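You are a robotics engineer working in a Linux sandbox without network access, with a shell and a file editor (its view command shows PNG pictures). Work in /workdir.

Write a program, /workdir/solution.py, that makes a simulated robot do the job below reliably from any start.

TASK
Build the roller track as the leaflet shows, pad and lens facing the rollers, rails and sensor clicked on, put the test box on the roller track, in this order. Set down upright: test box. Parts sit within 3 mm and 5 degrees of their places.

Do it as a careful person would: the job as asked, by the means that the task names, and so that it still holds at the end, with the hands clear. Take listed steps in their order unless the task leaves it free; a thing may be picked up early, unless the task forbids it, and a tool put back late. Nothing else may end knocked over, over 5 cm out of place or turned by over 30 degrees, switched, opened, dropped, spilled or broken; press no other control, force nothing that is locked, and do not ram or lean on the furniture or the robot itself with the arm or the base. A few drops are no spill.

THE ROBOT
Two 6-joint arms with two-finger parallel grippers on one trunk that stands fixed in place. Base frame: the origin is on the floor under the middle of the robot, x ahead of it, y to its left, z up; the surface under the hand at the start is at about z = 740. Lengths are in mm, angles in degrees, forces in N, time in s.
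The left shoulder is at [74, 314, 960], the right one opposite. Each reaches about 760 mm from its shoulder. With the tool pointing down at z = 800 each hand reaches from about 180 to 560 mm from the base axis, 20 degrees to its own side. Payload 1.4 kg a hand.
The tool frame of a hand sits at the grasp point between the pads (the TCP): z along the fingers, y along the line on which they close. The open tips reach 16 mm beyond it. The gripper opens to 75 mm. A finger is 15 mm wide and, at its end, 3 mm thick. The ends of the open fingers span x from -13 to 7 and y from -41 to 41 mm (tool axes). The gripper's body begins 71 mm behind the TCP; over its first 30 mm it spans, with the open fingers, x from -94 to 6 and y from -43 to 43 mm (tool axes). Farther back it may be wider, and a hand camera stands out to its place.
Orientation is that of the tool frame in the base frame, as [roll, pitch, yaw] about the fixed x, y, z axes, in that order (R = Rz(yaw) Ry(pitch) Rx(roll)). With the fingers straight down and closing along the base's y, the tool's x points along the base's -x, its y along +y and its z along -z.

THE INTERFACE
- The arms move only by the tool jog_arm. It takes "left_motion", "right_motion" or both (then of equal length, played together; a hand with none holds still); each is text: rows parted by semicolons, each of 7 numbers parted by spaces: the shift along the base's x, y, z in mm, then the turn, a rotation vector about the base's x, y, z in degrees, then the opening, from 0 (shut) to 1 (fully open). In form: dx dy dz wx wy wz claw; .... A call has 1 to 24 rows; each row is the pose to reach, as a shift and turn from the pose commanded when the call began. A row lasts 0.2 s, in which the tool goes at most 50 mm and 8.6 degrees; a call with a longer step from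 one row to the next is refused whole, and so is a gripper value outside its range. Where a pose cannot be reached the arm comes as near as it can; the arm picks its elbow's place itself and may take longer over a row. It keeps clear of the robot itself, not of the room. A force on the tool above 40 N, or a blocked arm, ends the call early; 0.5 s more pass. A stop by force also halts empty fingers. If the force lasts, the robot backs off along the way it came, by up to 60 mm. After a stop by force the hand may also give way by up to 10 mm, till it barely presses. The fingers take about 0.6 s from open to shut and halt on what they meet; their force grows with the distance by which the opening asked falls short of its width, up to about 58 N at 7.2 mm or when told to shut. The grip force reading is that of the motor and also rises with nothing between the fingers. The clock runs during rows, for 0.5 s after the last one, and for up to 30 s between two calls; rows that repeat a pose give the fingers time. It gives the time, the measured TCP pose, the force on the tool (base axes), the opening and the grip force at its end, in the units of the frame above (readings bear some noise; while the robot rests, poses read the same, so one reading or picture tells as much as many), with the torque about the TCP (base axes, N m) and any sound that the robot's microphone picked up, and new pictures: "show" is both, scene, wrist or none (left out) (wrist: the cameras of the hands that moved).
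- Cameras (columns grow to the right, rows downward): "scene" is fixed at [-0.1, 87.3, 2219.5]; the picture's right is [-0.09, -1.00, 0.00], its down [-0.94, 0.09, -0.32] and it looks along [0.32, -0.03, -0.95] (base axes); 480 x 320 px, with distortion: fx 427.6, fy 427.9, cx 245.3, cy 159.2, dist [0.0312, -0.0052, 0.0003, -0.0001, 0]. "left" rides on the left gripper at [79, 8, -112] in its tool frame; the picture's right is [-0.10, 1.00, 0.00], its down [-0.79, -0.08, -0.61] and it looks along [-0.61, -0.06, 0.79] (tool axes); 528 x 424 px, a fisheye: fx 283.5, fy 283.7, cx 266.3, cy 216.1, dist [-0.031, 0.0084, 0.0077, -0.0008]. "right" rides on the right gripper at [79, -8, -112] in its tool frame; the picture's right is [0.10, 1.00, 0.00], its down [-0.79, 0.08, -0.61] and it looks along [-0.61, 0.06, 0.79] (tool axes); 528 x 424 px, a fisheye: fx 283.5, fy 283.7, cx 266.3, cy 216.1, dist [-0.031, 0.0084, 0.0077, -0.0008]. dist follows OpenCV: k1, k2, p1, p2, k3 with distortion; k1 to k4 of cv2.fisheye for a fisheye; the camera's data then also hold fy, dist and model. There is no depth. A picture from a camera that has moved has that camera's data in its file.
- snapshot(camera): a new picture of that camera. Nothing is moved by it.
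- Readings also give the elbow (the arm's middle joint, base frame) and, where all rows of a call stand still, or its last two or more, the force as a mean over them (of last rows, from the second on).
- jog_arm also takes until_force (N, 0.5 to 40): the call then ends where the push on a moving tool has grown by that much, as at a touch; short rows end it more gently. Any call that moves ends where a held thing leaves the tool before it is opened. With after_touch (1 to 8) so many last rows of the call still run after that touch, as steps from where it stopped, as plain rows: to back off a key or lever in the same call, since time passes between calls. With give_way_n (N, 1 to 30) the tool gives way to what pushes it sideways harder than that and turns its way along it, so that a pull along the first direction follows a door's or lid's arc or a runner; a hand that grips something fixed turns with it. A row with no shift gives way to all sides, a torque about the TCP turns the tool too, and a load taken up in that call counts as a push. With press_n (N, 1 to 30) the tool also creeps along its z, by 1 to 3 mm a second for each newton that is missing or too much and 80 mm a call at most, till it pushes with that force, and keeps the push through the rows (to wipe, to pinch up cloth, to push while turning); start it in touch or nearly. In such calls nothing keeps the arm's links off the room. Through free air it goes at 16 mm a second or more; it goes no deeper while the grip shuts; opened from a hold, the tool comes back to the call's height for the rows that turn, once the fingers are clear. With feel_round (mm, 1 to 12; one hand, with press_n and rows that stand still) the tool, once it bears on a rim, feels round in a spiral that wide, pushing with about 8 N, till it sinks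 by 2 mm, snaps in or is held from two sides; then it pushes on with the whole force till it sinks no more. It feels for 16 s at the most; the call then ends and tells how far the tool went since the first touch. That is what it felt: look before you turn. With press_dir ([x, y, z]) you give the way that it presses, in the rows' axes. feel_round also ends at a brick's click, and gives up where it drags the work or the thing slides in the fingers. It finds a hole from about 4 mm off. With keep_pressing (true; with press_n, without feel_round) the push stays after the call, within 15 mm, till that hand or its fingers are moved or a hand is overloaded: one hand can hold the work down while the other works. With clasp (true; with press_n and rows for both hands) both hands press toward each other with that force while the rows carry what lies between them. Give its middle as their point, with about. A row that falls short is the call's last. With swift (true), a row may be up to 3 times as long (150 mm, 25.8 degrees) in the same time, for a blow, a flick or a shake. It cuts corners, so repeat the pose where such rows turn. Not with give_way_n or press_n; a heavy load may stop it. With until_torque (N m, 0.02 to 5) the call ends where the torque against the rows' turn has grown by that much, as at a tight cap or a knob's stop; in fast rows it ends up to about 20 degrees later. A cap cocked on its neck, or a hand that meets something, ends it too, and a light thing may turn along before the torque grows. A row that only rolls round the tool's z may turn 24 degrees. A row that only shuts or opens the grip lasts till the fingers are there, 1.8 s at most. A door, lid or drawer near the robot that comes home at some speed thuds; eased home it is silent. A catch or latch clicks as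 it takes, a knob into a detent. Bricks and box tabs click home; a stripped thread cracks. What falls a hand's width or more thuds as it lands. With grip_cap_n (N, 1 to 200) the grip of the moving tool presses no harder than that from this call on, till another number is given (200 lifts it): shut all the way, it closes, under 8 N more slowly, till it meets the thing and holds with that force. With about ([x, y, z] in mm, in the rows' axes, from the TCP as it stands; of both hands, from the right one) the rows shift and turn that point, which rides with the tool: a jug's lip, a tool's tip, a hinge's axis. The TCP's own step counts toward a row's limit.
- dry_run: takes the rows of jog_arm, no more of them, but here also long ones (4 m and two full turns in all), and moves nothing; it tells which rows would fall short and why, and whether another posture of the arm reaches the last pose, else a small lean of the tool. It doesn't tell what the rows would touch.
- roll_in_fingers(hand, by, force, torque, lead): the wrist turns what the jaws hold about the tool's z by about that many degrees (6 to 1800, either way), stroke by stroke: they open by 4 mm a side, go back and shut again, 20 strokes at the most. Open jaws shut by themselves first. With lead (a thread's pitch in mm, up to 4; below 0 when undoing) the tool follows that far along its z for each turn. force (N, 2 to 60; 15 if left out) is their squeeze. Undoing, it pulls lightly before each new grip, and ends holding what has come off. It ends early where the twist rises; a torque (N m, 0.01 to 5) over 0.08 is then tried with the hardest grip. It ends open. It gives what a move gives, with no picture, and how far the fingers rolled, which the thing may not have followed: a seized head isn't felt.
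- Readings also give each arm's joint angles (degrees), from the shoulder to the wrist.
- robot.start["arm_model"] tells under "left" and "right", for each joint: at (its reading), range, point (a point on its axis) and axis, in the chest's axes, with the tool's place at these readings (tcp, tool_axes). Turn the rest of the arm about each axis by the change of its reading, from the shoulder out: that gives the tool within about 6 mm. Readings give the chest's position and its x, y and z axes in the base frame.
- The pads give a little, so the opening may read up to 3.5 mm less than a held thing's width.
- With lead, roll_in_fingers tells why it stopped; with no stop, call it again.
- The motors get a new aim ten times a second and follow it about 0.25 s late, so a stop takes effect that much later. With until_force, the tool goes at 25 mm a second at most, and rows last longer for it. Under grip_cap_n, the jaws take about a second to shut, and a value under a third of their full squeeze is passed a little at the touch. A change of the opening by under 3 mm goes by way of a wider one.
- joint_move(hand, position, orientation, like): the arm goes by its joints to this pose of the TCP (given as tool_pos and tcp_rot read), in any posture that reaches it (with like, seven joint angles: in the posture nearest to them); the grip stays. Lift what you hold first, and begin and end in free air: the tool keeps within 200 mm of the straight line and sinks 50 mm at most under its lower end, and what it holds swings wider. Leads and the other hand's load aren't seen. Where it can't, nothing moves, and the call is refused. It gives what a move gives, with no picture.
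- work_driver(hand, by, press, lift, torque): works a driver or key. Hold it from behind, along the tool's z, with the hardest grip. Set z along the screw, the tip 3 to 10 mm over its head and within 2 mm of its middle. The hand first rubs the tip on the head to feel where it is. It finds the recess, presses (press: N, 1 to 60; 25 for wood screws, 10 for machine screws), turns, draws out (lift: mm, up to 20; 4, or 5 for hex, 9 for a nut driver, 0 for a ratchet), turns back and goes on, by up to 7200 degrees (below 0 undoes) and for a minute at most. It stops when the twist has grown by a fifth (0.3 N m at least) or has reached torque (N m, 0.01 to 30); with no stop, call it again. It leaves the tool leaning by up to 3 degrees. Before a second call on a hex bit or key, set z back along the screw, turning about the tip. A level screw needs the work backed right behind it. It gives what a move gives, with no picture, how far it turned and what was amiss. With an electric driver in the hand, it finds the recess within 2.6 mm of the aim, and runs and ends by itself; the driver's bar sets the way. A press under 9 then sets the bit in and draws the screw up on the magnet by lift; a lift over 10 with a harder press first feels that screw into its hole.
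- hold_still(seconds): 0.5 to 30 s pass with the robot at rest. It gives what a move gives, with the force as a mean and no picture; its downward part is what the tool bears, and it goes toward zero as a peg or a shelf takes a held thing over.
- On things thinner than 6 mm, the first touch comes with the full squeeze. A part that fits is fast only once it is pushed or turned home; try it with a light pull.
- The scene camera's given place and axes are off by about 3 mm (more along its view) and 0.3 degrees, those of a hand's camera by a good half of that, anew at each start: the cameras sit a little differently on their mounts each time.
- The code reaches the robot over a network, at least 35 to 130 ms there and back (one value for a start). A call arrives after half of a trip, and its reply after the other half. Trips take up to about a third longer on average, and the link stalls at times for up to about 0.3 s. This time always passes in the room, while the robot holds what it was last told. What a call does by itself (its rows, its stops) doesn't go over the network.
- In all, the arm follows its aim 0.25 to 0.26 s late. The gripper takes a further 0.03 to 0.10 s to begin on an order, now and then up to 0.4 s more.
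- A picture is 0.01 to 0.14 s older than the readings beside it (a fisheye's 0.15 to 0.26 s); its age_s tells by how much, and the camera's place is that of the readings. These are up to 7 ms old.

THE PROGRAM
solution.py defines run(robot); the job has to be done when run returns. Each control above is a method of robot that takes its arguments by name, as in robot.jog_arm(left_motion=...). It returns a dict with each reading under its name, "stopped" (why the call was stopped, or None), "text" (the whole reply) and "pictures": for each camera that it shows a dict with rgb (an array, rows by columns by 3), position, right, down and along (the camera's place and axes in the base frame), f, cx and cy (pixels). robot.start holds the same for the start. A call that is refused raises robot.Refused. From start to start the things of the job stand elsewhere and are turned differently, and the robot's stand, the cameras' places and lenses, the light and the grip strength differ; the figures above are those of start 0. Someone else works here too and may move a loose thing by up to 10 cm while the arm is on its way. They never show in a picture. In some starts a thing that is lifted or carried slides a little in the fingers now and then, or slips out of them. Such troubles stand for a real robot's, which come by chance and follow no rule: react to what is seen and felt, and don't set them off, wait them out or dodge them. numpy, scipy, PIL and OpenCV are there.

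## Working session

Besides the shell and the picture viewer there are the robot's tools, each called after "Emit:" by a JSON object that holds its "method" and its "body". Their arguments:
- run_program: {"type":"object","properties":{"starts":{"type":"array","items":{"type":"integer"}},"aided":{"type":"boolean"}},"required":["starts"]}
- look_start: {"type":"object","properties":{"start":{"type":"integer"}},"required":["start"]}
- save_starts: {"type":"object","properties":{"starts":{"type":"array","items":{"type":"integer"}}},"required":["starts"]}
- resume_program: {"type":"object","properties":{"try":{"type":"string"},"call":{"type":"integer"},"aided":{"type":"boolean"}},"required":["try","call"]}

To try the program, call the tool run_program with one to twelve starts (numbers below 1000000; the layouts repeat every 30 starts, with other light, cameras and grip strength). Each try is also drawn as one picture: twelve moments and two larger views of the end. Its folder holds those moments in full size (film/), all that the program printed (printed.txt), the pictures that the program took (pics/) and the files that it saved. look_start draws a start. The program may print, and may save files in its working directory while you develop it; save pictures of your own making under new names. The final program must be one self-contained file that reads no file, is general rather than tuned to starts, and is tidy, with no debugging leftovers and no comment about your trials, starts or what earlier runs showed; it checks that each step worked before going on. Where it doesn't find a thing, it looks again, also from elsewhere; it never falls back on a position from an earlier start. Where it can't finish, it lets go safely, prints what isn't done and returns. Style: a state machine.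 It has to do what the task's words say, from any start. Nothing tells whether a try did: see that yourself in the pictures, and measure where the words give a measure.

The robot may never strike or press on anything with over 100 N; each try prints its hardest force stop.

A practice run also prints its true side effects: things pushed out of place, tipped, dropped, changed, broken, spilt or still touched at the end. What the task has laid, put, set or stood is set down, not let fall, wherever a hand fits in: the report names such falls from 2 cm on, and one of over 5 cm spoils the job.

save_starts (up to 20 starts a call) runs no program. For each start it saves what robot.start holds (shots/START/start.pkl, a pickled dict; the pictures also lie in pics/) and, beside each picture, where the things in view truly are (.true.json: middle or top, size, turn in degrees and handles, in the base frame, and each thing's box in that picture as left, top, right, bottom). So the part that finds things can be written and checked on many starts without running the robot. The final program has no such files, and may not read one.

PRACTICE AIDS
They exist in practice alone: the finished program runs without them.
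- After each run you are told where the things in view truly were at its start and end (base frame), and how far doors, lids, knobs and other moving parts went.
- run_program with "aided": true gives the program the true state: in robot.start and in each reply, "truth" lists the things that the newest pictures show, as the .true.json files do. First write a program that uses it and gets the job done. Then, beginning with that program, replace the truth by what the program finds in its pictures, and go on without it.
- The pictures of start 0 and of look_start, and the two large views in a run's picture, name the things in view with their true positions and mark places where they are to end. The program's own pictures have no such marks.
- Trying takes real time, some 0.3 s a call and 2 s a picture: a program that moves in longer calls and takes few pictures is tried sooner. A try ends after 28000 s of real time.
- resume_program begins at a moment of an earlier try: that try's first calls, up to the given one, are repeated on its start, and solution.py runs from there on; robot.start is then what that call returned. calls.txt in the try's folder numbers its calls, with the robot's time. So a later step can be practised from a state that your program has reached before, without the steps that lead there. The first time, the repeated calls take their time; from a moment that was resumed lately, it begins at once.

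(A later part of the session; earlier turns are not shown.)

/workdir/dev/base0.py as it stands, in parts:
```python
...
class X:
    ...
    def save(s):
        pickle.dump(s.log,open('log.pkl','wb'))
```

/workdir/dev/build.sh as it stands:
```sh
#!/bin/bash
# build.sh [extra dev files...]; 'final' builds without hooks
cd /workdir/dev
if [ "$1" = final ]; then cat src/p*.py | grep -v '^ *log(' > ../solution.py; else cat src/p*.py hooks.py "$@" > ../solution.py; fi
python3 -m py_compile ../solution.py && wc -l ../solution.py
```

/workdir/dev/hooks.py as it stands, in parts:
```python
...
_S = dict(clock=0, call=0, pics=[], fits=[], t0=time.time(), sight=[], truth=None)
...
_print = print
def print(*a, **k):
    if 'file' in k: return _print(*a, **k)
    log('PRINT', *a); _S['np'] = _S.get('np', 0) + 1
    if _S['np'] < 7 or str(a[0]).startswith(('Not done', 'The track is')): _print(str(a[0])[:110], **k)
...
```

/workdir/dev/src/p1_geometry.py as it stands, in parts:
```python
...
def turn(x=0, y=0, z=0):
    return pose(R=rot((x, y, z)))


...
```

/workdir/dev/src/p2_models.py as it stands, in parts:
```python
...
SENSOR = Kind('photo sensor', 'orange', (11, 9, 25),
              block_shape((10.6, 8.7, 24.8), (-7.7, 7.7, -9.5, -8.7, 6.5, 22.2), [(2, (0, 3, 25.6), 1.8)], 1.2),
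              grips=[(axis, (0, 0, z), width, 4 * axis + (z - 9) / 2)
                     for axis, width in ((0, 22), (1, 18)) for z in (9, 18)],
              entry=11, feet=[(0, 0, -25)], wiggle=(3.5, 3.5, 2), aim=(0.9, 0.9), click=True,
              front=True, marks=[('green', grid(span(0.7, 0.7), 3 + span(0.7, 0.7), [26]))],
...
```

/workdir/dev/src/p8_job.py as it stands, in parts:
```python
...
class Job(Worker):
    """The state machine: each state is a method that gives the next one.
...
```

```bash
cd /workdir/dev && cat src/p4_arm.py; cat src/p7_worker.py
```

```text
# ---------------------------------------------------------------------------------------------
# The arms
# ---------------------------------------------------------------------------------------------

JOINT_STIFFNESS = np.array([80, 80, 80, 10, 10, 10]) * 1000 * (np.pi / 180) ** 2   # N mm per degree, per degree
JOINT_FRICTION = np.array([0.17, 0.38, 0.22, 0.25, 0.22, 0.2])     # by so much a joint stops short of its aim
USUAL_BEND = np.array([0, 0.5, 1.0, 1.0, 0, 0])                    # by so much it truly lies beyond its reading


class Sightings:
    """Learns from camera fixes how the true tool pose differs from its reading (a Gaussian process)."""

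    def __init__(self, hand):
        self.hand, self.places, self.errors, self.weights = hand, [], [], []

    def place(self, T):
        q = joints_of(self.hand, posture_of(self.hand, T))
        map_error = np.eye(6)
        map_error[:3, 3:] = np.cross(np.eye(3), T[:3, 3] - (450, 0, TABLE)).T * np.pi / 180
        return q, joint_jacobian(self.hand, q), map_error * [6, 6, 2, 0.1, 0.1, 0.5]

    @staticmethod
    def covariance(a, b):
        apart = ((a[0] - b[0]) ** 2).sum() / 2
        return (a[1] @ b[1].T * (1.0 + 0.25 * np.exp(-apart / 45 ** 2)) + a[2] @ b[2].T
                + np.diag([0.5] * 3 + [0.02] * 3) * np.exp(-apart / 12 ** 2))

    def error(self, read):
        here = self.place(read)
        return here[1] @ USUAL_BEND + sum(self.covariance(here, p) @ w for p, w in zip(self.places, self.weights))

    def add(self, read, true):
        """The newest fix holds exactly; it replaces those that were made close by."""
        here = self.place(read)
        kept = [i for i, p in enumerate(self.places) if norm(p[0] - here[0]) > 12][-20:]
        self.places = [self.places[i] for i in kept] + [here]
        self.errors = [self.errors[i] for i in kept] + [difference(read, true) - here[1] @ USUAL_BEND]
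        K = np.block([[self.covariance(a, b) for b in self.places] for a in self.places])
        noise = np.r_[([2.0] * 3 + [0.1] * 3) * len(kept), [1e-6] * 6]
        self.weights = np.linalg.solve(K + np.diag(noise), np.concatenate(self.errors)).reshape(-1, 6)


def eased(count):
    """Fractions of a way that start and end gently."""
    speed = np.minimum(np.minimum(np.arange(count), np.arange(count)[::-1]) + 0.6, 2)
    return np.cumsum(speed) / speed.sum()


def cut_up(start, aims):
    """The aims, with more poses in between wherever a step is too long for one row."""
    rows = []
    for a, b in zip([start, *aims], aims):
        way = difference(a, b)
        count = int(max(norm(way[:3]) / 49, norm(way[3:]) / 8.5)) + 1
        rows += list(displaced(a, np.outer(np.arange(1, count + 1) / count, way)))
    return np.array(rows)


class Arm:
    """read is the pose that the motors report, aim the one last commanded, true() the best guess."""

    def __init__(self, robot, hand, sightings):
        self.robot, self.hand, self.mount = robot, hand, MOUNT[hand]
        self.sightings, self.calibrated, self.clicked, self.sag = sightings, False, False, np.zeros(6)
        self.grey = View(robot.start['pictures'][hand]).grey
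        self.note(robot.start)
        self.aim, self.claw, self.parked = self.read, min(self.opening / FULL_OPENING, 1), False

    def note(self, reply):
        angles = reply[f'{self.hand}_tcp_rot']
        self.read = pose(reply[f'{self.hand}_tool_pos'], Rotation.from_euler('xyz', angles, degrees=True).as_matrix())
        self.opening = reply[f'{self.hand}_grip_width']
        return self.listen(reply)

    def listen(self, reply):
        """A part snaps as it clicks on, and pops as it comes off again."""
        for line in reply['text'].split('\n'):
            if line.startswith('heard') and ('snap' in line or 'pop' in line):
                self.clicked = line.rfind('snap') > line.rfind('pop')
        return reply

    def true(self):
        return displaced(self.read, self.sightings.error(self.read))

    def ray(self):
        return self.true()[:3, :3] @ GAZE

    def reading_for(self, T):
        read = T
        for _ in range(3):
            read = displaced(T, -self.sightings.error(read))
        return read

    def rows(self, aims):
        return '; '.join(' '.join(f'{value:.3f}' for value in (*row, self.claw)) for row in difference(self.aim, aims))

    def aim_here(self, reply):
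        """Makes the present reading the commanded pose, unless a stop has done so already."""
        here = self.read
        if 'the commanded pose is now the measured one' not in reply['text']:
            self.note(self.robot.joint_move(hand=self.hand, position=list(reply[f'{self.hand}_tool_pos']),
                                            orientation=list(reply[f'{self.hand}_tcp_rot']),
                                            like=list(reply[f'{self.hand}_joint angles'])))
        self.aim = here

    def play(self, aims, **options):
        """Commands the poses one after the other."""
        aims = cut_up(self.aim, aims)
        for first in range(0, len(aims), 24):
            part = aims[first:first + 24]
            reply = self.note(self.robot.jog_arm(**{f'{self.hand}_motion': self.rows(part)}, **options))
            self.aim, self.parked = part[-1], False
            if reply['stopped'] or 'short by' in reply['text']:
                self.aim_here(reply)
                if reply['stopped'] or not close(self.read, aims[-1], 15, 5):
                    raise Trouble(f'the {self.hand} arm stopped: {reply["stopped"] or "out of reach"}')

    def aim_at(self, aim, step=25.0, **options):
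        way = difference(self.aim, aim)
        count = int(max(norm(way[:3]) / step, norm(way[3:]) / 5) + 0.7) + 1
        self.play(displaced(self.aim, eased(count)[:, None] * way), **options)

    def joints(self, T):
        return joints_of(self.hand, posture_of(self.hand, T))

    def aim_for(self, T, friction=1.0):
        """The aim at which the tool comes to rest at a true pose."""
        goal = self.joints(self.reading_for(T))
        beyond = friction * JOINT_FRICTION * np.tanh((goal - self.joints(self.read)) / 0.3)
        return tool_at(self.hand, within_limits(goal + self.sag + beyond))

    def move(self, T, step=25.0):
        """A straight move through free air to a true pose; what is left over teaches how the arm sags."""
        self.aim_at(self.aim_for(T), step)
        left_over = self.joints(self.reading_for(T)) - self.joints(self.read)
        if np.abs(left_over).max() < 2:
            self.sag = np.clip(self.sag + 0.2 * np.clip(left_over, -1, 1), -0.8, 0.8)

    def follow(self, way, pace=1.0):
        """Plays way(fractions), a path of aims, in as few rows as the pace allows."""
        for count in range(2, 200):
            aims = np.concatenate([self.aim[None], way(eased(count))])
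            steps = difference(aims[:-1], aims[1:])
            if norm(steps[:, :3]).max() < 48 * pace and norm(steps[:, 3:]).max() < 8.4 * pace:
                break
        self.play(aims[1:])

    def loaded(self, aim, force):
        """The aim at which the soft joints add a push straight down."""
        q = self.joints(aim)
        return tool_at(self.hand, within_limits(q - force * joint_jacobian(self.hand, q)[2] / JOINT_STIFFNESS))

    def set_opening(self, opening, **options):
        self.claw = float(np.clip(opening / FULL_OPENING, 0, 1))
        self.play(self.aim[None], **options)

    def reaches(self, T):
        """Whether the controller would let the tool go straight to a true pose."""
        return 'short' not in self.robot.dry_run(**{f'{self.hand}_motion': self.rows(self.aim_for(T)[None])})['text']

    def calibrate(self, view):
        """Finds from the fingers' edges how the camera sits on its mount."""
        shape, M = finger_shape(self.opening), inv(self.mount)
        starts = search(view, shape, M, np.eye(4), grid(span(4, 1), span(4, 1), span(3, 1.5), [0], [0], [0]))
        fit = best_fit(view, shape, starts, M, np.eye(4), (1.2, 1.2, 1.0, 0.12, 0.12, 0.12))
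        if fit.good(0.6):
            self.mount, self.calibrated = inv(fit.M), True

    def come_to_rest(self):
        for _ in range(4):
            before = self.read
            self.note(self.robot.hold_still(seconds=0.5))
            if close(before, self.read, 0.8, 0.2):
                break

    def look(self):
        self.come_to_rest()
        view = View(self.listen(self.robot.snapshot(camera=self.hand))['pictures'][self.hand], self.grey)
        if not self.calibrated:
            self.calibrate(view)
        view.cover_gripper(self.mount, self.opening)
        view.T = self.true() @ self.mount
        return view

    def anchor(self, view, T):
        """Takes T as the true pose of the camera in this view."""
        view.T = T
        self.sightings.add(self.read, T @ inv(self.mount))


# ---------------------------------------------------------------------------------------------
# Moving about and seeing from the hand
# ---------------------------------------------------------------------------------------------

CAMERA_TURNS = grid([0], [0], [-8, 0, 8], span(6, 0.6), span(6, 0.6), span(3, 1.5))
FIRST_CAMERA_TURNS = grid([0], [0], span(16, 16), span(11, 0.6), span(11, 0.6), span(9, 1.5))
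TABLE_SHIFTS = grid(span(20, 2.5), span(20, 2.5), span(8, 4), [0], [0], span(9, 3))
SEAT_SHIFTS = grid(span(10, 2), span(10, 2), span(14, 2), [0], [0], [0])
AIR_SHIFTS = grid(span(20, 2.5), span(20, 2.5), span(20, 2.5), [0], [0], span(4, 4))
SLIDES = grid(span(14, 2), span(1.5, 1.5), span(12, 2), [0], span(14, 2), [0])


class Worker:
    """The two arms and the map.

    arm is the one at work. held is the pose in its tool of the part that it holds, gripped that pose as it was when
    the fingers shut or the part last slid. giver is the arm that holds a part out for the other to take.
    """

    def __init__(self, robot):
        self.robot, self.site = robot, Site()
        self.arms = {hand: Arm(robot, hand, self.site.sightings[hand]) for hand in SIDE}
        self.arm, self.move, self.held, self.gripped = self.arms['right'], None, None, None
        self.giver = None

    def load(self):
        return None if self.held is None else self.move.thing

    def travel(self, T, pace=1.0):
        arm, balls = self.arm, gripper_balls(round(max(self.arm.opening, self.arm.claw * FULL_OPENING)))
        if self.load():
            load = part_balls(self.load().kind)
            balls = np.vstack([balls, np.c_[carry(self.held, load[:, :3]), load[:, 3] + 8]])
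        arm.follow(route(arm.hand, arm.aim, arm.aim_for(T), balls, self.site.obstacles(self.load())), pace)

    def park(self, hand):
        self.arm = self.arms[hand]
        if not self.arm.parked:
            self.travel(parking(hand, np.array(self.robot.start['pictures']['scene']['position'])))
            self.arm.parked = True

    def take_turn(self, hand):
        if not self.giver:
            self.park(OTHER[hand])
        self.arm = self.arms[hand]

    def look_at(self, point, distance, **wishes):
        hand, T = viewpoint(self.site, point, distance, **wishes)
        self.take_turn(hand)
        self.site.shunned[hand].append(T)       # it stays on the list only if the arm does not get there
        self.travel(T)
        self.site.shunned[hand].pop()
        if self.arm.claw < 1:
            self.arm.set_opening(FULL_OPENING)
        return self.arm.look()

    def look_over(self, thing, distance, rays, faces=()):
        """Looks at a part or one of its faces from another side than along the rays, and adds the new ray to them."""
        kind, R, middle = thing.kind, thing.T[:3, :3], thing.T[:3, 3]
        if thing.fallen:
            view = self.look_at(middle, distance + kind.half.max(), unlike=rays, length=R @ (kind.length * kind.half),
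                                faces=[R @ face for face in faces])
        else:
            view = self.look_at(middle + (0, 0, kind.half[2]), distance, unlike=rays)
        rays.append(self.arm.ray())
        return view

    def hiders(self, view, but=()):
        """The shapes that may hide something else in a view, with their poses in the camera's axes."""
        return [(thing.kind.shape, inv(self.arm.mount) @ self.held if thing is self.load() else inv(view.T) @ thing.T)
                for thing in self.site.things if thing not in but]

    def surroundings(self, view, thing):
        return self.hiders(view, [thing]) + [(FRAME, inv(view.T) @ self.site.frame)]

    def fix_on_frame(self, view, wide=True):
        """Finds the camera's true pose from the frame and what is built into it."""
        site = self.site
        shape, inside = site.model(site.frame, self.load())
        stored = [thing for thing in site.things if thing is not self.load() and site.rests_in(site.cradle, thing)]
        expected, others = inv(view.T) @ site.frame, self.hiders(view, inside + stored)
        turns = CAMERA_TURNS if self.arm.sightings.places else FIRST_CAMERA_TURNS
        starts = [expected] + (search(view, shape, expected, np.eye(4), turns, others) if wide else [])
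        fit = best_fit(view, shape, starts, expected, inv(self.arm.mount), (6, 6, 6, 2, 2, 2), others)
        if not fit.good(0.5, 80):
            if wide:
                raise Trouble('the frame is not seen')
            return self.fix_on_frame(view)
        self.arm.anchor(view, site.frame @ inv(fit.M))

    def fit_standing(self, view, shape, guesses, others):
        """The fit of a shape that stands on the table near one of the guesses."""
        fits = []
        for T in guesses:
            expected, about = inv(view.T) @ T, inv(view.T) @ pose(T[:3, 3])
            starts = [expected] + search(view, shape, expected, about, TABLE_SHIFTS, others, 1 + 2 // len(guesses))
            fits.append(best_fit(view, shape, starts, expected, about, (20, 20, 4, 1, 1, 10), others))
        return max(fits, key=lambda fit: fit.share)

    def find_cradle(self, view):
        site = self.site
        shape, inside = site.model(site.cradle, self.load())
        fit = self.fit_standing(view, shape, [site.cradle], self.hiders(view, inside))
        if not fit.good(0.55, 80):
            raise Trouble('the cradle is not where it was')
        T = levelled(view.T @ fit.M, site.cradle)
        self.arm.anchor(view, T @ inv(fit.M))
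        for roller in inside:
            roller.T = T @ inv(site.cradle) @ roller.T
        site.cradle = T

    def find_by_colour(self, view, thing):
        return find_block(view.without(known_blocks(self.site, thing)), thing.kind, (thing.T[:2, 3], (120, 120)))

    def find_on_table(self, view, thing, wide):
        """Finds a loose part by its edges, and with wide also by its colour all around."""
        kind, others, guesses = thing.kind, self.surroundings(view, thing), [thing.T]
        if wide and upright(thing.T):
            _, T = self.find_by_colour(view, thing)
            log('   colour', round(_, 2), difference(thing.T, T)[:2], round(yaw_of(T) - yaw_of(thing.T)))
            guesses += [T @ turn(z=angle) for angle in ((0, 22.5, 45, 67.5) if kind is SENSOR else (0,))]
        fit = self.fit_standing(view, kind.shape, guesses, others)
        if kind.front and wide and upright(thing.T):
            fit = self.tell_front(view, thing, levelled(view.T @ fit.M, thing.T), others)
        T = levelled(view.T @ fit.M, thing.T)
        seen = fit.good(0.55, 20) and colour_share(view, kind, view.T @ fit.M, others) > 0.45
        if not (seen and (wide or close(T, thing.T, 7, 4))):
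            if wide:
                raise Trouble(f'the {kind.name} is not where it was')
            return self.find_on_table(view, thing, True)
        self.arm.anchor(view, T @ inv(fit.M))
        thing.T = facing_like(kind, T, thing.T)

    def tell_front(self, view, thing, T, others):
        """Of the fits that differ by whole sides of the part, the one that agrees with its mark."""
        kind = thing.kind
        poses = [T @ turn(z=angle) for angle in range(0, 360, 90 if kind is SENSOR else 180)]
        fits = [self.fit_standing(view, kind.shape, [T], others) for T in poses]
        ratings = [fit.share + mark_rating(view, kind, view.T @ fit.M, others)
                   + 0.3 * (thing.sure and close(T, thing.T, 20, 20)) for T, fit in zip(poses, fits)]
        log('   facing', np.array2string(np.array(ratings), precision=2))
        thing.sure = np.diff(sorted(ratings))[-1] > 0.25
        return fits[np.argmax(ratings)]

    def find_fallen(self, view, thing):
        """Finds how a part that has slipped out has come to rest.

        Where the picture leaves a choice, it is level, faces as it did, and has toppled the way that it has moved.
        """
        kind, others, hunt, options = thing.kind, self.surroundings(view, thing), Hunt(self.site, view, thing), []
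        for score, T in hunt.guesses():
            expected = inv(view.T) @ T
            fit = refine(view, kind.shape, expected, expected, expected, kind.stride / 3, others, (3, 2, 1.2, 0.7))
            T = view.T @ fit.M
            colour = fit.good(0.5, 20) and colour_share(view, kind, T, others)
            if colour > 0.4:
                lack = max(hunt.unrest(rested(kind, T)[None])[0] - 3, 0)
                lean = T[:3, 2] @ (thing.T[:3, 2] + np.tanh((T - thing.T)[:3, 3] * (1, 1, 0) / 20) / 2)
                likely = 0.1 * level(T) + 0.02 * lean - 0.06 * (T[2, 2] < -0.9 and upright(thing.T)) - lack / 50
                options.append((fit.share + colour + (score + mark_rating(view, kind, T, others)) / 2 + likely, fit.M))
                log('   lie', T[:3, 2], T[:3, 3], '%.2f %.2f %.2f %.1f = %.2f' % (colour, fit.share, mark_rating(view, kind, T, others), lack, options[-1][0])) if 'ALL' in globals() else None
        if not options:
            raise Trouble(f'the {kind.name} is not where it fell')
        best, M = max(options, key=lambda option: option[0])
        thing.T = rested(kind, view.T @ M)
        self.arm.anchor(view, thing.T @ inv(M))
        axes = [0, 2] if kind.front and upright(thing.T) else [2]
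        rivals = [rating for rating, other in options if (other * M)[:3, axes].sum(0).min() < 0.5]
        thing.sure = not kind.marks or max(rivals, default=0) < best - 0.15
        thing.fallen = not thing.sure
        log('   lie', thing.T[:3, 2], thing.T[:3, 3], '%.2f %.2f' % (best, max(rivals, default=0)))

    def find_offered(self, view, thing):
        """Finds the camera's true pose from the part that the other hand holds out."""
        view.cover_gripper(inv(self.giver.true()) @ view.T, self.giver.opening)
        shape, expected = thing.kind.shape, inv(view.T) @ thing.T
        starts = [expected] + search(view, shape, expected, expected, AIR_SHIFTS)
        fit = best_fit(view, shape, starts, expected, expected, (12, 12, 12, 3, 3, 3))
        if not (fit.good(0.55, 30) and colour_share(view, thing.kind, view.T @ fit.M) > 0.45):
            raise Trouble(f'the {thing.kind.name} is not seen in the other hand')
        self.arm.anchor(view, thing.T @ inv(fit.M))

    def find_in_holder(self, view, thing, holder):
        """Finds a part in or on the frame or the cradle; the camera's pose is known."""
        kind, (shape, inside) = thing.kind, self.site.model(holder, thing)
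        others = self.hiders(view, inside + [thing]) + [(shape, inv(view.T) @ holder)]
        expected = inv(view.T) @ thing.T
        starts = [expected] + search(view, kind.shape, expected, expected, SEAT_SHIFTS, others, 2)
        lengthwise = 1 if kind is STOP and not view.looks_down_on(thing.T) else 4
        spread = (3, lengthwise, 3, 2, 2, 2) if level(thing.T) else kind.stride / 3
        fit = best_fit(view, kind.shape, starts, expected, expected, spread, others, trust=0.2)
        T = view.T @ fit.M
        if not (fit.good(0.35 if kind is ROLLER else 0.5, 15) and colour_share(view, kind, T, others) > 0.4
                or kind is ROLLER and fit.good(0.62, 60)):
            raise Trouble(f'the {kind.name} is not where it should be')
        slot = min(self.site.slots(holder), key=lambda slot: norm(slot[:3, 3] - T[:3, 3]))
        off = carry(inv(slot) @ T, kind.feet)
        sunk = kind.round and np.abs(off[:, ::2]).max() < 7
        thing.T = pose(carry(slot, (0, off[:, 1].mean(), 0)), thing.T[:3, :3]) if sunk else T

    def find(self, view, thing, wide=True):
        """Brings the pose of a part up to date."""
        site = self.site
        if self.giver:
            self.find_offered(view, thing)
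        elif thing.fallen:
            with suppress(Trouble):
                self.fix_on_frame(view)
            self.find_fallen(view, thing)
        elif site.rests_in(site.cradle, thing):
            self.find_cradle(view)
            self.find_in_holder(view, thing, site.cradle)
        elif site.over_frame(thing) and not site.on_table(thing):
            self.fix_on_frame(view, wide)
            self.find_in_holder(view, thing, site.frame)
        elif site.over_frame(thing, 80) and thing.sure and self.hidden(view, thing):
            self.fix_on_frame(view, wide)
        else:
            if site.over_frame(thing, 80):
                with suppress(Trouble):
                    self.fix_on_frame(view, wide)
            if level(thing.T) and site.on_table(thing):
                self.find_on_table(view, thing, wide)
            else:
                self.find_in_holder(view, thing, site.frame)

    def hidden(self, view, thing):
        return shown(view, inv(view.T) @ thing.T, thing.kind.skin, self.surroundings(view, thing))[1].mean() < 0.22

    def neighbours_moved(self, view):
        """Follows the other loose parts near the hand, which someone may have shifted: whether any was."""
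        site, moved = self.site, False
        for thing in site.things:
            near = norm(thing.T[:2, 3] - view.T[:2, 3]) < 330
            if near and thing is not self.move.thing and site.on_table(thing) and upright(thing.T):
                score, T = self.find_by_colour(view, thing)
                far = norm(T[:2, 3] - thing.T[:2, 3]) > 25 * (1 + thing.shifts)
                if far and score > 0.45 and colour_share(view, thing.kind, thing.T) < 0.3:
                    log('   MOVED', thing.kind.name, thing.T[:2, 3], T[:2, 3], round(score, 2))
                    thing.T, thing.sure, moved = T, not thing.kind.front, True
                    thing.shifts += 1
        return moved

    def find_in_hand(self, view, wide):
        """Brings held up to date. Without wide, a part that is too hidden is taken to sit as before."""
        kind, about = self.move.thing.kind, inv(self.arm.mount)
        expected = about @ self.gripped
        others = [(self.site.model(self.site.frame, self.move.thing)[0], inv(view.T) @ self.site.frame)]
        firm = best_fit(view, kind.shape, [about @ self.held], expected, about, (1.8, 1, 1.8, 0.5, 1.4, 0.5), others)
        starts = [firm.M] + search(view, kind.shape, expected, about, SLIDES, others, 2 if wide else 1)
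        slid = best_fit(view, kind.shape, starts, expected, about, (5, 1.5, 5, 0.5, 5, 0.5), others)
        better = slid.share > firm.share + 0.04 + 3.5 / (firm.count + 1)
        fit = slid if better and (slid.count > 0.7 * firm.count or not firm.good(0.45, 15)) else firm
        if wide and not fit.good(0.45, 15):
            fit = slid = best_fit(view, kind.shape, starts, expected, about, (6, 3, 6, 5, 6, 5), others)
        if fit.good(0.45, 15) and (kind is ROLLER or colour_share(view, kind, view.T @ fit.M, others) > 0.4):
            self.held = self.arm.mount @ fit.M
            self.gripped = self.held if fit is slid else self.gripped
        elif wide:
            raise Trouble(f'the {kind.name} is not seen in the hand')

    def gripping(self, excess=3):
        return self.move.width - 5.5 < self.arm.opening < self.move.width + excess

    def check_grip(self, excess=3):
        if not self.gripping(excess):
            raise Trouble(f'the grip is {self.arm.opening:.1f} mm wide, not {self.move.width:.0f}')
```

```bash
cd /workdir/dev && cat hooks.py only.py; cat st.sh lg.sh; ls /workdir/runs | tail -30
```

```text
# ======================= development hooks (not in the final program) =======================
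import pickle, time, traceback, os, json
np.set_printoptions(precision=1, suppress=True, linewidth=220)
_LOG = open('log.txt', 'w') if os.path.basename(os.path.dirname(os.getcwd())) == 'runs' else open(os.devnull, 'w')
_S = dict(clock=0, call=0, pics=[], fits=[], t0=time.time(), sight=[], truth=None)
def log(*a):
    print('%5.0f %4.0fs c%d p%d' % (_S['clock'], time.time() - _S['t0'], _S['call'], len(_S['pics']) - 1), *a, file=_LOG, flush=True)
_print = print
def print(*a, **k):
    if 'file' in k: return _print(*a, **k)
    log('PRINT', *a); _S['np'] = _S.get('np', 0) + 1
    if _S['np'] < 7 or str(a[0]).startswith(('Not done', 'The track is')): _print(str(a[0])[:110], **k)
class _Spy:
    def __init__(s, r): s._r = r; s.start = r.start; s.Refused = r.Refused
    def __getattr__(s, n):
        f = getattr(s._r, n)
        def g(**k):
            r = f(**k); _S['call'] += 1; _S['clock'] = r.get('clock', _S['clock'])
            if 'truth' in r:
                _S['truth'] = r['truth']
            if n == 'snapshot': _S['pics'].append(dict(cam=k['camera'], pic=r['pictures'][k['camera']], fits=[], truth=r.get('truth'), step=_S.get('state')))
            extra = [l for l in r['text'].split('\n') if not l.startswith(('left', 'right', 'chest', 'clock', 'stops so', 'stopped in')) and n == 'jog_arm' or l.startswith('heard')]
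            _S['last'] = r
            if extra or r.get('stopped'): log('REPLY', r.get('stopped'), extra)
            return r
        return g
def _state():
    j = _S['job']; s = j.site; m = j.move
    return dict(frame=s.frame, cradle=s.cradle, leaflet=s.leaflet, things=[(t.kind.name, t.T, t.seat) for t in s.things], held=j.held, target=m and s.things.index(m.thing) if m and m.thing in s.things else None, place=m and m.place)
_init = Job.__init__
def _init2(self, robot): _S['job'] = self; _init(self, robot)
Job.__init__ = _init2
_look = Arm.look
def _look2(self):
    v = _look(self); _S['pics'][-1].update(free=np.packbits(v.free), grey=v.grey, T=v.T, read=self.read, aim=self.aim, opening=self.opening, mount=self.mount, state=_state()); return v
Arm.look = _look2
_anchor = Arm.anchor
def _anchor2(self, view, T):
    _S['pics'][-1].update(T0=view.T, T=T); _anchor(self, view, T)
Arm.anchor = _anchor2
_best = best_fit
def best_fit(view, shape, starts, expected, about, spread, others=(), **k):
    f = _best(view, shape, starts, expected, about, spread, others, **k)
    d = untwist(inv(about) @ f.M @ inv(expected) @ about)
    if _S['pics']:
        P, uv, n = visible_edges(view, shape, f.M, others)
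        w = soft_match(*edges_near(view, uv, n, 3), .7)[1] if len(P) else np.zeros(0)
        _S['pics'][-1]['fits'].append(dict(uv=uv.astype('f4'), w=w.astype('f4'), M=f.M, expected=expected))
    log('      fit n%d %.2f of %d' % (len(shape.points), f.share, f.count), d)
    return f
for _n in [n for n in 'drag offer reach_over take_over survey choose inspect approach grasp bring align find_pins click_home find_post let_go push_home set_down release recover finish verify press_home review put_by give_up look_again judge'.split() if hasattr(Job, n)]:
    def _w(f):
        def g(self):
            m = self.move; _S['state'] = f.__name__
            log('STATE', f.__name__, *((m.thing.kind.name, m.hand, 'seat' if m.seat is not None else 'via', m.thing.T[:3, 3], m.place[:3, 3], 'tool', (m.thing.T@m.pick)[:3, 2], (m.place@m.grasp)[:3, 2], 'grasp', m.grasp[:3, 3], m.grasp[:3, 2]) if f.__name__ == 'approach' else ()))
            return f(self)
        g.__name__ = f.__name__
        return g
    setattr(Job, _n, _w(getattr(Job, _n)))
_run = run
def run(robot):
    cv2.setNumThreads(1); _S['start'] = int(os.getcwd().split('start')[-1].split('_')[0]); _S['truth'] = robot.start.get('truth')
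    try: _run(_Spy(robot))
    except Exception: log('CRASH', traceback.format_exc()); _print('CRASH')
    log('END')
    pickle.dump(_S['pics'], open('pics.pkl', 'wb'))

# scenario: only some steps, by layout
_steps = leaflet_steps
def _open_step(self):
    kinds = {29: [RAIL], 6: [SENSOR]}.get(_S['start'] % 30, [SENSOR])
    for kind, seats in _steps():
        empty = [seat for seat in seats if not self.filled(seat)]
        if empty and kind in kinds: return kind, empty
    return None, []
Site.open_step = _open_step
Site.in_the_way = lambda self, thing: False
gets_hemmed_in = lambda site, thing: False
Job.review = lambda self: None
def _reaches(self, T):
    aim = self.aim_for(T)
    text = self.robot.dry_run(**{f'{self.hand}_motion': self.rows(aim[None])})['text']
    log('DRY', self.hand, aim[:3, 3], 'z', aim[:3, 2] * 10, 'x', aim[:3, 0] * 10, 'q', self.joints(aim), text.replace('\n', ' ')[:400])
    _S['pics'][-1].setdefault('dry', []).append((self.hand, T, aim, self.aim, self.opening, text))
    return 'short' not in text
Arm.reaches = _reaches
#!/bin/bash
# st.sh RUN_START : the story in short
grep -E "PRINT|DROP|STATE (approach|drag|offer|take_over)|  lie|righting|REPLY [a-z]|snap|pop|CRASH|Trace" /workdir/runs/${1%_*}_start${1#*_}/log.txt | sed -E 's/^ *([0-9]+) +([0-9]+)s c[0-9]+ /\2s /; s/STATE //; s/ tool \[.*//; s/REPLY (.*) \[.stopped.*/REPLY \1/; s/REPLY None .*heard/heard/' | tr -s ' ' | sed 's/\[ /[/g; s/ \]/]/g' | cut -c1-${W:-130} | grep -vE "${X:-zzzz}"
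#!/bin/bash
# lg.sh RUN_START pattern before after [nth]
f=/workdir/runs/${1%_*}_start${1#*_}/log.txt
n=$(grep -n -- "$2" $f | sed -n "${5:-1}p" | cut -d: -f1)
sed -n "$((n-$3>0?n-$3:1)),$((n+$4))p" $f | sed -E 's/^ *([0-9]+) +[0-9]+s (c[0-9]+) /\1 \2 /; s/STATE //; s/; the commanded pose is now the measured one//g; s/REPLY (.*) \[.stopped.*/REPLY \1/' | tr -s ' ' | grep -vE "${X:-zzzz}" | cut -c1-${W:-170}
034_start212
034_start213
034_start214
034_start215
034_start216
034_start217
034_start218
034_start219
034_start220
034_start221
034_start222
034_start223
035_start216
035_start217
035_start218
036_start123456
036_start224
036_start225
036_start226
036_start227
036_start228
036_start229
036_start333329
036_start45675
036_start500017
036_start77734
036_start901238
037_start123456
037_start216
037_start333329
```

```bash
cd /workdir/runs/036_start123456 && ls; ls pics | wc -l; ls pics | grep png | tail -40 | tr '\n' ' '; sed -n 375,452p calls.txt | cut -c1-110; cat printed.txt
```

```text
calls.txt
film
film.png
pics
printed.txt
solution.py
198
274_right.png 280_right.png 283_right.png 287_right.png 290_right.png 298_right.png 301_right.png 304_right.png 312_right.png 315_right.png 319_right.png 327_right.png 330_right.png 333_right.png 337_right.png 342_right.png 349_right.png 353_right.png 357_right.png 363_right.png 366_right.png 369_right.png 374_right.png 379_right.png 383_right.png 387_right.png 391_right.png 398_right.png 401_right.png 404_right.png 410_right.png 414_right.png 419_right.png 427_right.png 430_right.png 433_right.png 436_right.png 440_right.png 446_right.png 448_scene.png 375 524.3 s hold_still
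376 525.4 s hold_still
377 525.5 s snapshot
378 527.3 s jog_arm
379 529.1 s jog_arm
380 530.8 s jog_arm
381 536.5 s jog_arm
382 537.9 s jog_arm
383 539.0 s hold_still
384 539.1 s snapshot
385 541.5 s jog_arm
386 542.7 s hold_still
387 542.7 s snapshot
388 544.2 s jog_arm
389 545.3 s hold_still
390 545.3 s snapshot
391 548.3 s jog_arm
392 549.4 s hold_still
393 549.5 s snapshot
394 550.9 s jog_arm
395 553.5 s jog_arm
396 554.5 s hold_still
397 554.6 s snapshot
398 555.8 s jog_arm
399 556.7 s jog_arm
400 558.3 s jog_arm
401 559.4 s hold_still
402 559.5 s snapshot
403 566.2 s jog_arm
404 566.3 s snapshot
The track is built and the test box is on it.
```

```bash
cd /workdir/dev && grep -n "SENSOR\|POST\|post" src/p2_models.py src/p5_planner.py src/p6_survey.py | cut -c1-190; sed -n 1,140p src/p2_models.py
```

```text
src/p2_models.py:4:# Models. The frame's x runs along the track toward the end stop, its y toward the sensor post.
src/p2_models.py:128:    post, peg = ((49.4, 76.7, 87.3, 112.5, 0, 57.2), ['z0']), ((59.3, 66.7, 96.3, 103.7, 57.2, 68.2), [])
src/p2_models.py:129:    for box, skip in crossbars + [post, peg]:
src/p2_models.py:187:    def __post_init__(self):
src/p2_models.py:230:SENSOR = Kind('photo sensor', 'orange', (11, 9, 25),
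src/p2_models.py:242:STOCK = {ROLLER: 6, BRAKE: 1, RAIL: 2, STOP: 1, BOX: 1, SENSOR: 1}
src/p2_models.py:258:            (SENSOR, [pose((63, 100, 83))]),
src/p2_models.py:300:    """Balls that fill the wrist and the forearm, for a stack of postures."""
src/p5_planner.py:64:    middles, radii = arm_balls(hand, posture_of(hand, tools))
src/p5_planner.py:212:    if kind is SENSOR:
src/p5_planner.py:220:GRASPS = {kind: grasps_of(kind, kind.grips, span(75, 3.75 if kind is SENSOR else 7.5)) for kind in STOCK}
src/p5_planner.py:221:LYING_GRASPS = {kind: grasps_of(kind, lying_grips(kind), span(135 if kind is SENSOR else 60, 7.5))
src/p5_planner.py:234:    yaws = span(28, 14) if kind is SENSOR else [0]
src/p5_planner.py:252:    u = posture_of(hand, tools)
src/p5_planner.py:443:    moves_to, spots = moves_from(site, thing, LYING_GRASPS[SENSOR], slants_of(SENSOR)), site.spots(thing)
src/p5_planner.py:444:    lie = raised(SENSOR.nearest_side(thing.T), -SENSOR.half[2])
src/p5_planner.py:504:            or abs(up) < 0.9 and (plan_standing if thing.kind is SENSOR else plan_offering)(site, thing)
src/p5_planner.py:533:        u = posture_of(hand, tools)
src/p5_planner.py:549:    u0, u1 = posture_of(hand, start), posture_of(hand, end)


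# ---------------------------------------------------------------------------------------------
# Models. The frame's x runs along the track toward the end stop, its y toward the sensor post.
# A part's origin is its middle; built in, its axes are those of the frame.
# ---------------------------------------------------------------------------------------------

def box_edges(box, skip=()):
    """The edges of a box (x0, x1, y0, y1, z0, z1), less those of the faces in skip, such as 'z0'."""
    limits = np.reshape(box, (3, 2)).astype(float)
    edges = []
    for axis in range(3):
        i, j = (axis + 1) % 3, (axis + 2) % 3
        for m, n in ((0, 0), (0, 1), (1, 0), (1, 1)):
            if f'{"xyz"[i]}{m}' not in skip and f'{"xyz"[j]}{n}' not in skip:
                ends = np.zeros((2, 3))
                ends[:, axis], ends[:, i], ends[:, j] = limits[axis], limits[i, m], limits[j, n]
                edges.append(ends)
    return edges


def centred(x, y, z):
    return -x, x, -y, y, -z, z


class Shape:
    """A body as a camera sees it: boxes and cylinders that hide things, and the edges that show.

    A cylinder is (axis, middle, radius, half length), a ring is (axis, middle, radius).
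    """

    def __init__(self, boxes=(), cylinders=(), lines=(), rings=(), step=2.5):
        self.boxes = np.sort(np.array(boxes, float).reshape(-1, 3, 2), axis=2)
        self.cylinders = [(axis, np.array(middle, float), radius, half) for axis, middle, radius, half in cylinders]
        points, tangents = [np.zeros((0, 3))], [np.zeros((0, 3))]
        for a, b in np.array(lines, float):
            count = max(1, round(norm(b - a) / step))
            points.append(a + np.outer((np.arange(count) + 0.5) / count, b - a))
            tangents.append(np.tile((b - a) / norm(b - a), (count, 1)))
        for axis, middle, radius in rings:
            angle = np.linspace(0, 2 * np.pi, max(12, round(2 * np.pi * radius / step)), endpoint=False)[:, None]
            e1, e2 = np.eye(3)[(axis + 1) % 3], np.eye(3)[(axis + 2) % 3]
            points.append(middle + radius * (np.cos(angle) * e1 + np.sin(angle) * e2))
            tangents.append(np.cos(angle) * e2 - np.sin(angle) * e1)
        self.points, self.tangents = np.vstack(points), np.vstack(tangents)

    @classmethod
    def union(cls, members):
        """One shape from pairs of a shape and its offset."""
        whole = cls()
        whole.boxes = np.vstack([s.boxes + np.reshape(at, (3, 1)) for s, at in members])
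        whole.cylinders = [(a, middle + at, r, h) for s, at in members for a, middle, r, h in s.cylinders]
        whole.points = np.vstack([s.points + at for s, at in members])
        whole.tangents = np.vstack([s.tangents for s, _ in members])
        return whole

    def outline(self, eye):
        """Edge points and their directions, with the cylinders' silhouettes as seen from eye."""
        points, tangents = [self.points], [self.tangents]
        for axis, middle, radius, half in self.cylinders:
            along = np.eye(3)[axis]
            toward = (eye - middle) * (1 - along)
            ratio = min(radius / norm(toward), 0.99)
            toward /= norm(toward)
            count = max(2, round(half / 1.5))
            line = middle + radius * ratio * toward + np.outer((2 * np.arange(count) + 1) / count - 1, half * along)
            side = radius * np.sqrt(1 - ratio ** 2) * np.cross(along, toward)
            points += [line + side, line - side]
            tangents.append(np.tile(along, (2 * count, 1)))
        return np.vstack(points), np.vstack(tangents)

    def hides(self, eye, points, grow=-0.15):
        """Which of the points lie behind the body."""
        ray = points - eye
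        ray[np.abs(ray) < 1e-9] = 1e-9
        end = 1 - 0.3 / norm(ray)
        a = (self.boxes[:, :, 0] - grow - eye) / ray[:, None]
        b = (self.boxes[:, :, 1] + grow - eye) / ray[:, None]
        enter, leave = np.minimum(a, b).max(2), np.maximum(a, b).min(2)
        hidden = ((enter < leave) & (enter < end[:, None]) & (leave > 0)).any(1)
        for axis, middle, radius, half in self.cylinders:
            origin, across = eye - middle, [(axis + 1) % 3, (axis + 2) % 3]
            square, mixed = (ray[:, across] ** 2).sum(1), ray[:, across] @ origin[across]
            root = mixed ** 2 - square * (origin[across] @ origin[across] - (radius + grow) ** 2)
            root = np.sqrt(np.maximum(root, 0))
            a, b = (-half - grow - origin[axis]) / ray[:, axis], (half + grow - origin[axis]) / ray[:, axis]
            enter = np.maximum((-mixed - root) / square, np.minimum(a, b))
            leave = np.minimum((root - mixed) / square, np.maximum(a, b))
            hidden |= (enter < leave) & (enter < end) & (leave > 0)
        return hidden


SLOT_X = (np.arange(7) - 3) * 42.0
BRAKE_SLOT = 5
PLATE_TOP, ROLLER_TOP, AXLE_HEIGHT, CRADLE_AXLE_HEIGHT = 57.5, 56.0, 43.5, 26.0


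def slotted_wall(x0, x1, y0, y1, z0, top, slots, chamfer):
    """Boxes and edges of a wall along x with slots (x, half width, bottom) cut into its top."""
    boxes, start = [], x0
    corners, skipped = [(x0, z0), (x0, top)], []
    for x, half, bottom in slots:
        boxes += [(start, x - half, y0, y1, z0, top - chamfer / 2), (x - half, x + half, y0, y1, z0, bottom)]
        start = x + half
        skipped += [len(corners), len(corners) + 4]
        corners += [(x - half - chamfer, top), (x - half, top - chamfer), (x - half, bottom),
                    (x + half, bottom), (x + half, top - chamfer), (x + half + chamfer, top)]
    boxes.append((start, x1, y0, y1, z0, top - chamfer / 2))
    corners += [(x1, top), (x1, z0)]
    lines = [[(x, y0, z), (x, y1, z)] for x, z in corners]
    for y in (y0, y1):
        lines += [[(a[0], y, a[1]), (b[0], y, b[1])]
                  for i, (a, b) in enumerate(zip(corners, corners[1:])) if i not in skipped]
    return boxes, lines


def frame_shape():
    boxes, lines, cylinders, rings = [], [], [], []
    slots = [(x, 4.4, 39.5) for x in SLOT_X] + [(161, 7.6, 27.5)]
    for s in (1, -1):
        wall, edges = slotted_wall(-156, 187, 62 * s, 72 * s, 1, PLATE_TOP, slots, 1.5)
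        flange = (-156, 187, 72 * s, 86.6 * s, 0, 2.5)
        boxes += wall + [flange]
        lines += edges + box_edges(flange, ['y0', 'z0']) + [[(-156, 62 * s, 1), (187, 62 * s, 1)]]
        cylinders += [(2, (x, 67 * s, 64.2), 2.9, 6.7) for x in (-105, 105)]
        rings += [(2, (x, 67 * s, 70.9), 2.9) for x in (-105, 105)]
    crossbars = [((x - 7.6, x + 7.6, -62, 62, 1, 16.7), ['y0', 'y1']) for x in (-143.2, 134.8)]
    post, peg = ((49.4, 76.7, 87.3, 112.5, 0, 57.2), ['z0']), ((59.3, 66.7, 96.3, 103.7, 57.2, 68.2), [])
    for box, skip in crossbars + [post, peg]:
        boxes.append(box)
        lines += box_edges(box, skip)
    return Shape(boxes, cylinders, lines, rings)


def cradle_shape():
    base = (-145, 145, -78, 78, 0, 7)
    boxes, lines = [base], box_edges(base)
    for s in (1, -1):
        wall, edges = slotted_wall(-145, 145, 62 * s, 72 * s, 7, 29, [(x, 4.5, 22) for x in SLOT_X], 0.01)
        boxes, lines = boxes + wall, lines + [e for e in edges if e[0][2] > 28.995 or e[1][2] > 28.995]
```

```bash
cd /workdir/runs/036_start123456 && python3 - <<'E'
from PIL import Image, ImageDraw
ns=[357,363,366,369,374,379,383,387,391,398,401,404]
W=Image.new('RGB',(4*396,3*318))
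for i,n in enumerate(ns):
    im=Image.open(f'pics/{n}_right.png').convert('RGB').resize((396,318)); ImageDraw.Draw(im).text((5,5),str(n),fill=(255,0,0)); W.paste(im,((i%4)*396,(i//4)*318))
W.save('/tmp/m.png')
E
```

```text
(no output)
```

View /tmp/m.png

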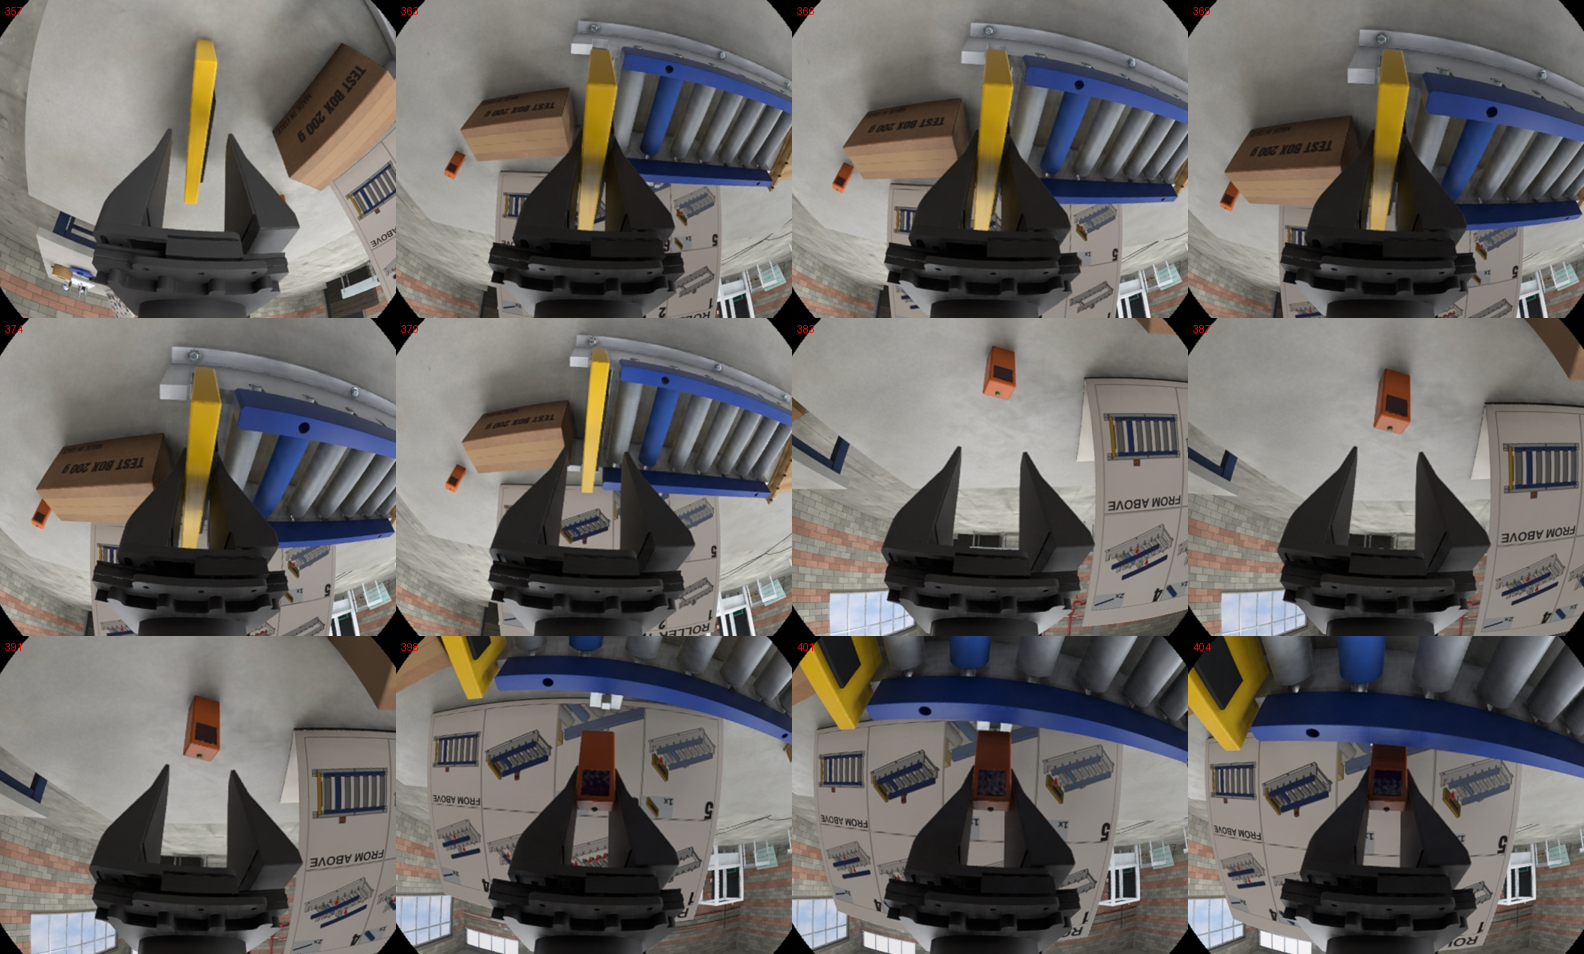

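```bash
cd /workdir/runs && ls 034_start216/pics | grep png | tail -18 | tr '\n' ' '; python3 - <<'E'
from PIL import Image, ImageDraw
import glob
W=Image.new('RGB',(4*400,2*400))
for r,run in enumerate(['036_start123456','034_start216']):
    fs=sorted(glob.glob(f'{run}/pics/*_right.png'))
    ns=[401,404,410,414] if r==0 else None
    fs=[f'{run}/pics/{n}_right.png' for n in ns] if ns else fs[-11:-7]
    for i,f in enumerate(fs):
        im=Image.open(f).convert('RGB').crop((166,70,366,270)).resize((400,400),Image.BICUBIC); ImageDraw.Draw(im).text((5,5),f[-14:],fill=(255,255,0)); W.paste(im,(i*400,r*400))
W.save('/tmp/m.png')
E
```

```text
ls: cannot access '034_start216/pics': No such file or directory
```

View /tmp/m.png

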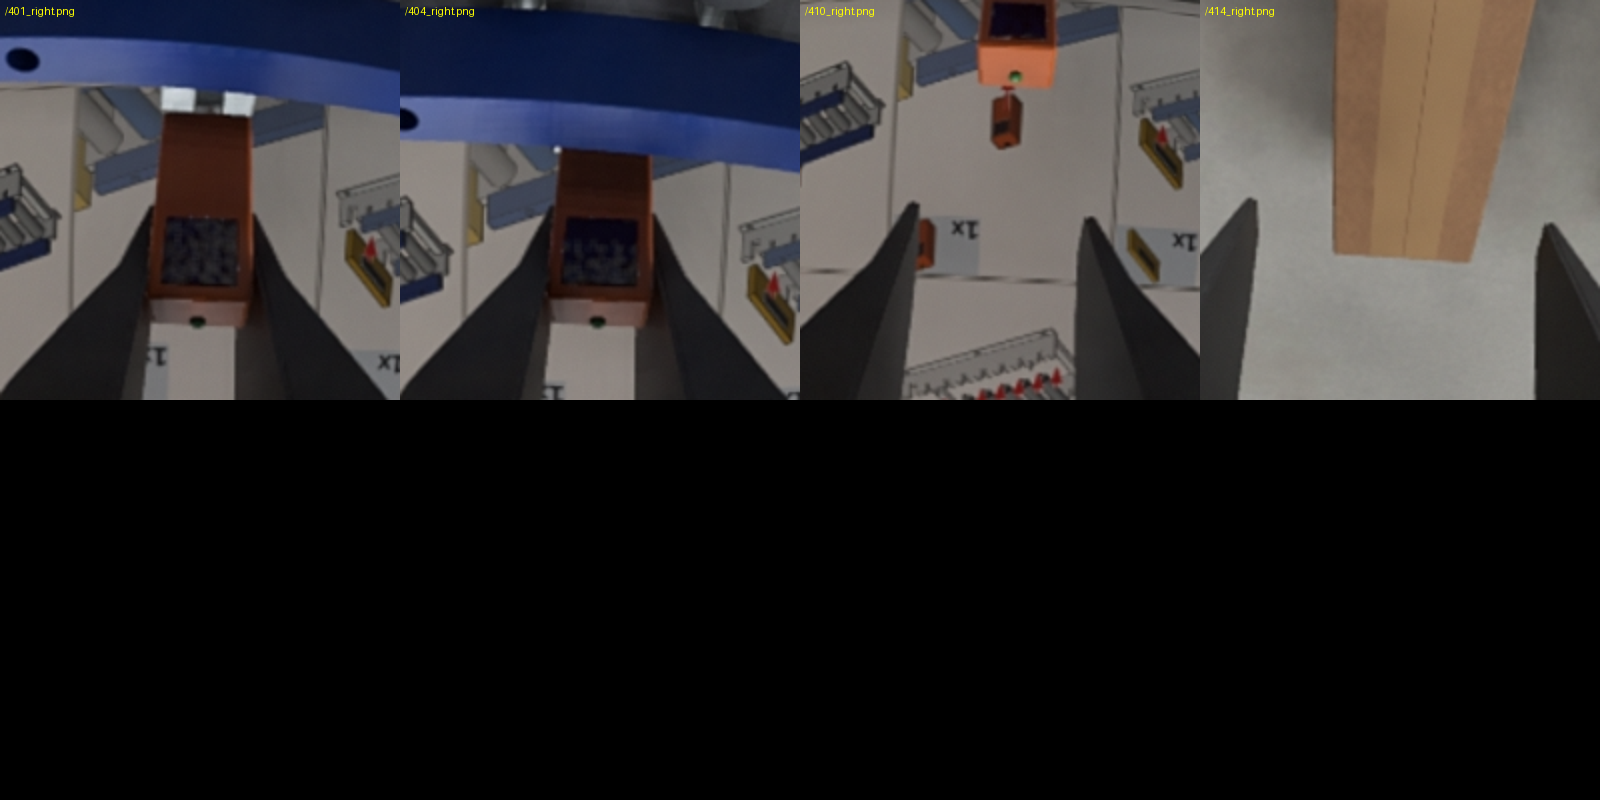

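```bash
cd /workdir/dev && cat > askew.py <<'E'

# scenario: the sensor is mounted askew on purpose
_align0 = Job.align
def _align(self):
    m = self.move
    if m.thing.kind is SENSOR and m.seat is not None and not _S.get('askew'):
        _S['askew'] = {0: 5, 1: -5, 2: 8, 3: -8, 4: 12, 5: -12}[_S['start'] // 30 % 6]
        m.place = m.place @ turn(z=_S['askew'])
        print('askew %d' % _S['askew'])
    return _align0(self)
_align.__name__ = 'align'
Job.align = _align
_finish0 = Job.finish
def _finish(self):
    _finish0(self)
    t = self.robot.snapshot(camera='scene').get('truth')
    _print([x for x in (t if isinstance(t, list) else t.items() if t else []) if 'sensor' in str(x) or 'frame' in str(x)][:2].__repr__()[:420])
Job.review = lambda self: _finish(self)
E
sed -i 's/kinds = {29: \[RAIL\], 6: \[SENSOR\]}/kinds = {29: [RAIL], 6: [SENSOR]}/' only.py && ./build.sh only.py askew.py; sed -n 228,236p src/p2_models.py
```

```text
2633 ../solution.py
            entry=30, feet=[(0, -67, -31), (0, 67, -31)], wiggle=(3, 0, 1), aim=(2.5, 1.5), play=(0, 1),
            front=True, marks=[('dark', grid([-9.5], span(36, 9), [8, 14, 20]))], falls=((0, 90, 0), (0, -83, 0)))
SENSOR = Kind('photo sensor', 'orange', (11, 9, 25),
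              block_shape((10.6, 8.7, 24.8), (-7.7, 7.7, -9.5, -8.7, 6.5, 22.2), [(2, (0, 3, 25.6), 1.8)], 1.2),
              grips=[(axis, (0, 0, z), width, 4 * axis + (z - 9) / 2)
                     for axis, width in ((0, 22), (1, 18)) for z in (9, 18)],
              entry=11, feet=[(0, 0, -25)], wiggle=(3.5, 3.5, 2), aim=(0.9, 0.9), click=True,
              front=True, marks=[('green', grid(span(0.7, 0.7), 3 + span(0.7, 0.7), [26]))],
              falls=((90, 0, 0), (-90, 0, 0), (0, 90, 0), (0, -90, 0)))
```

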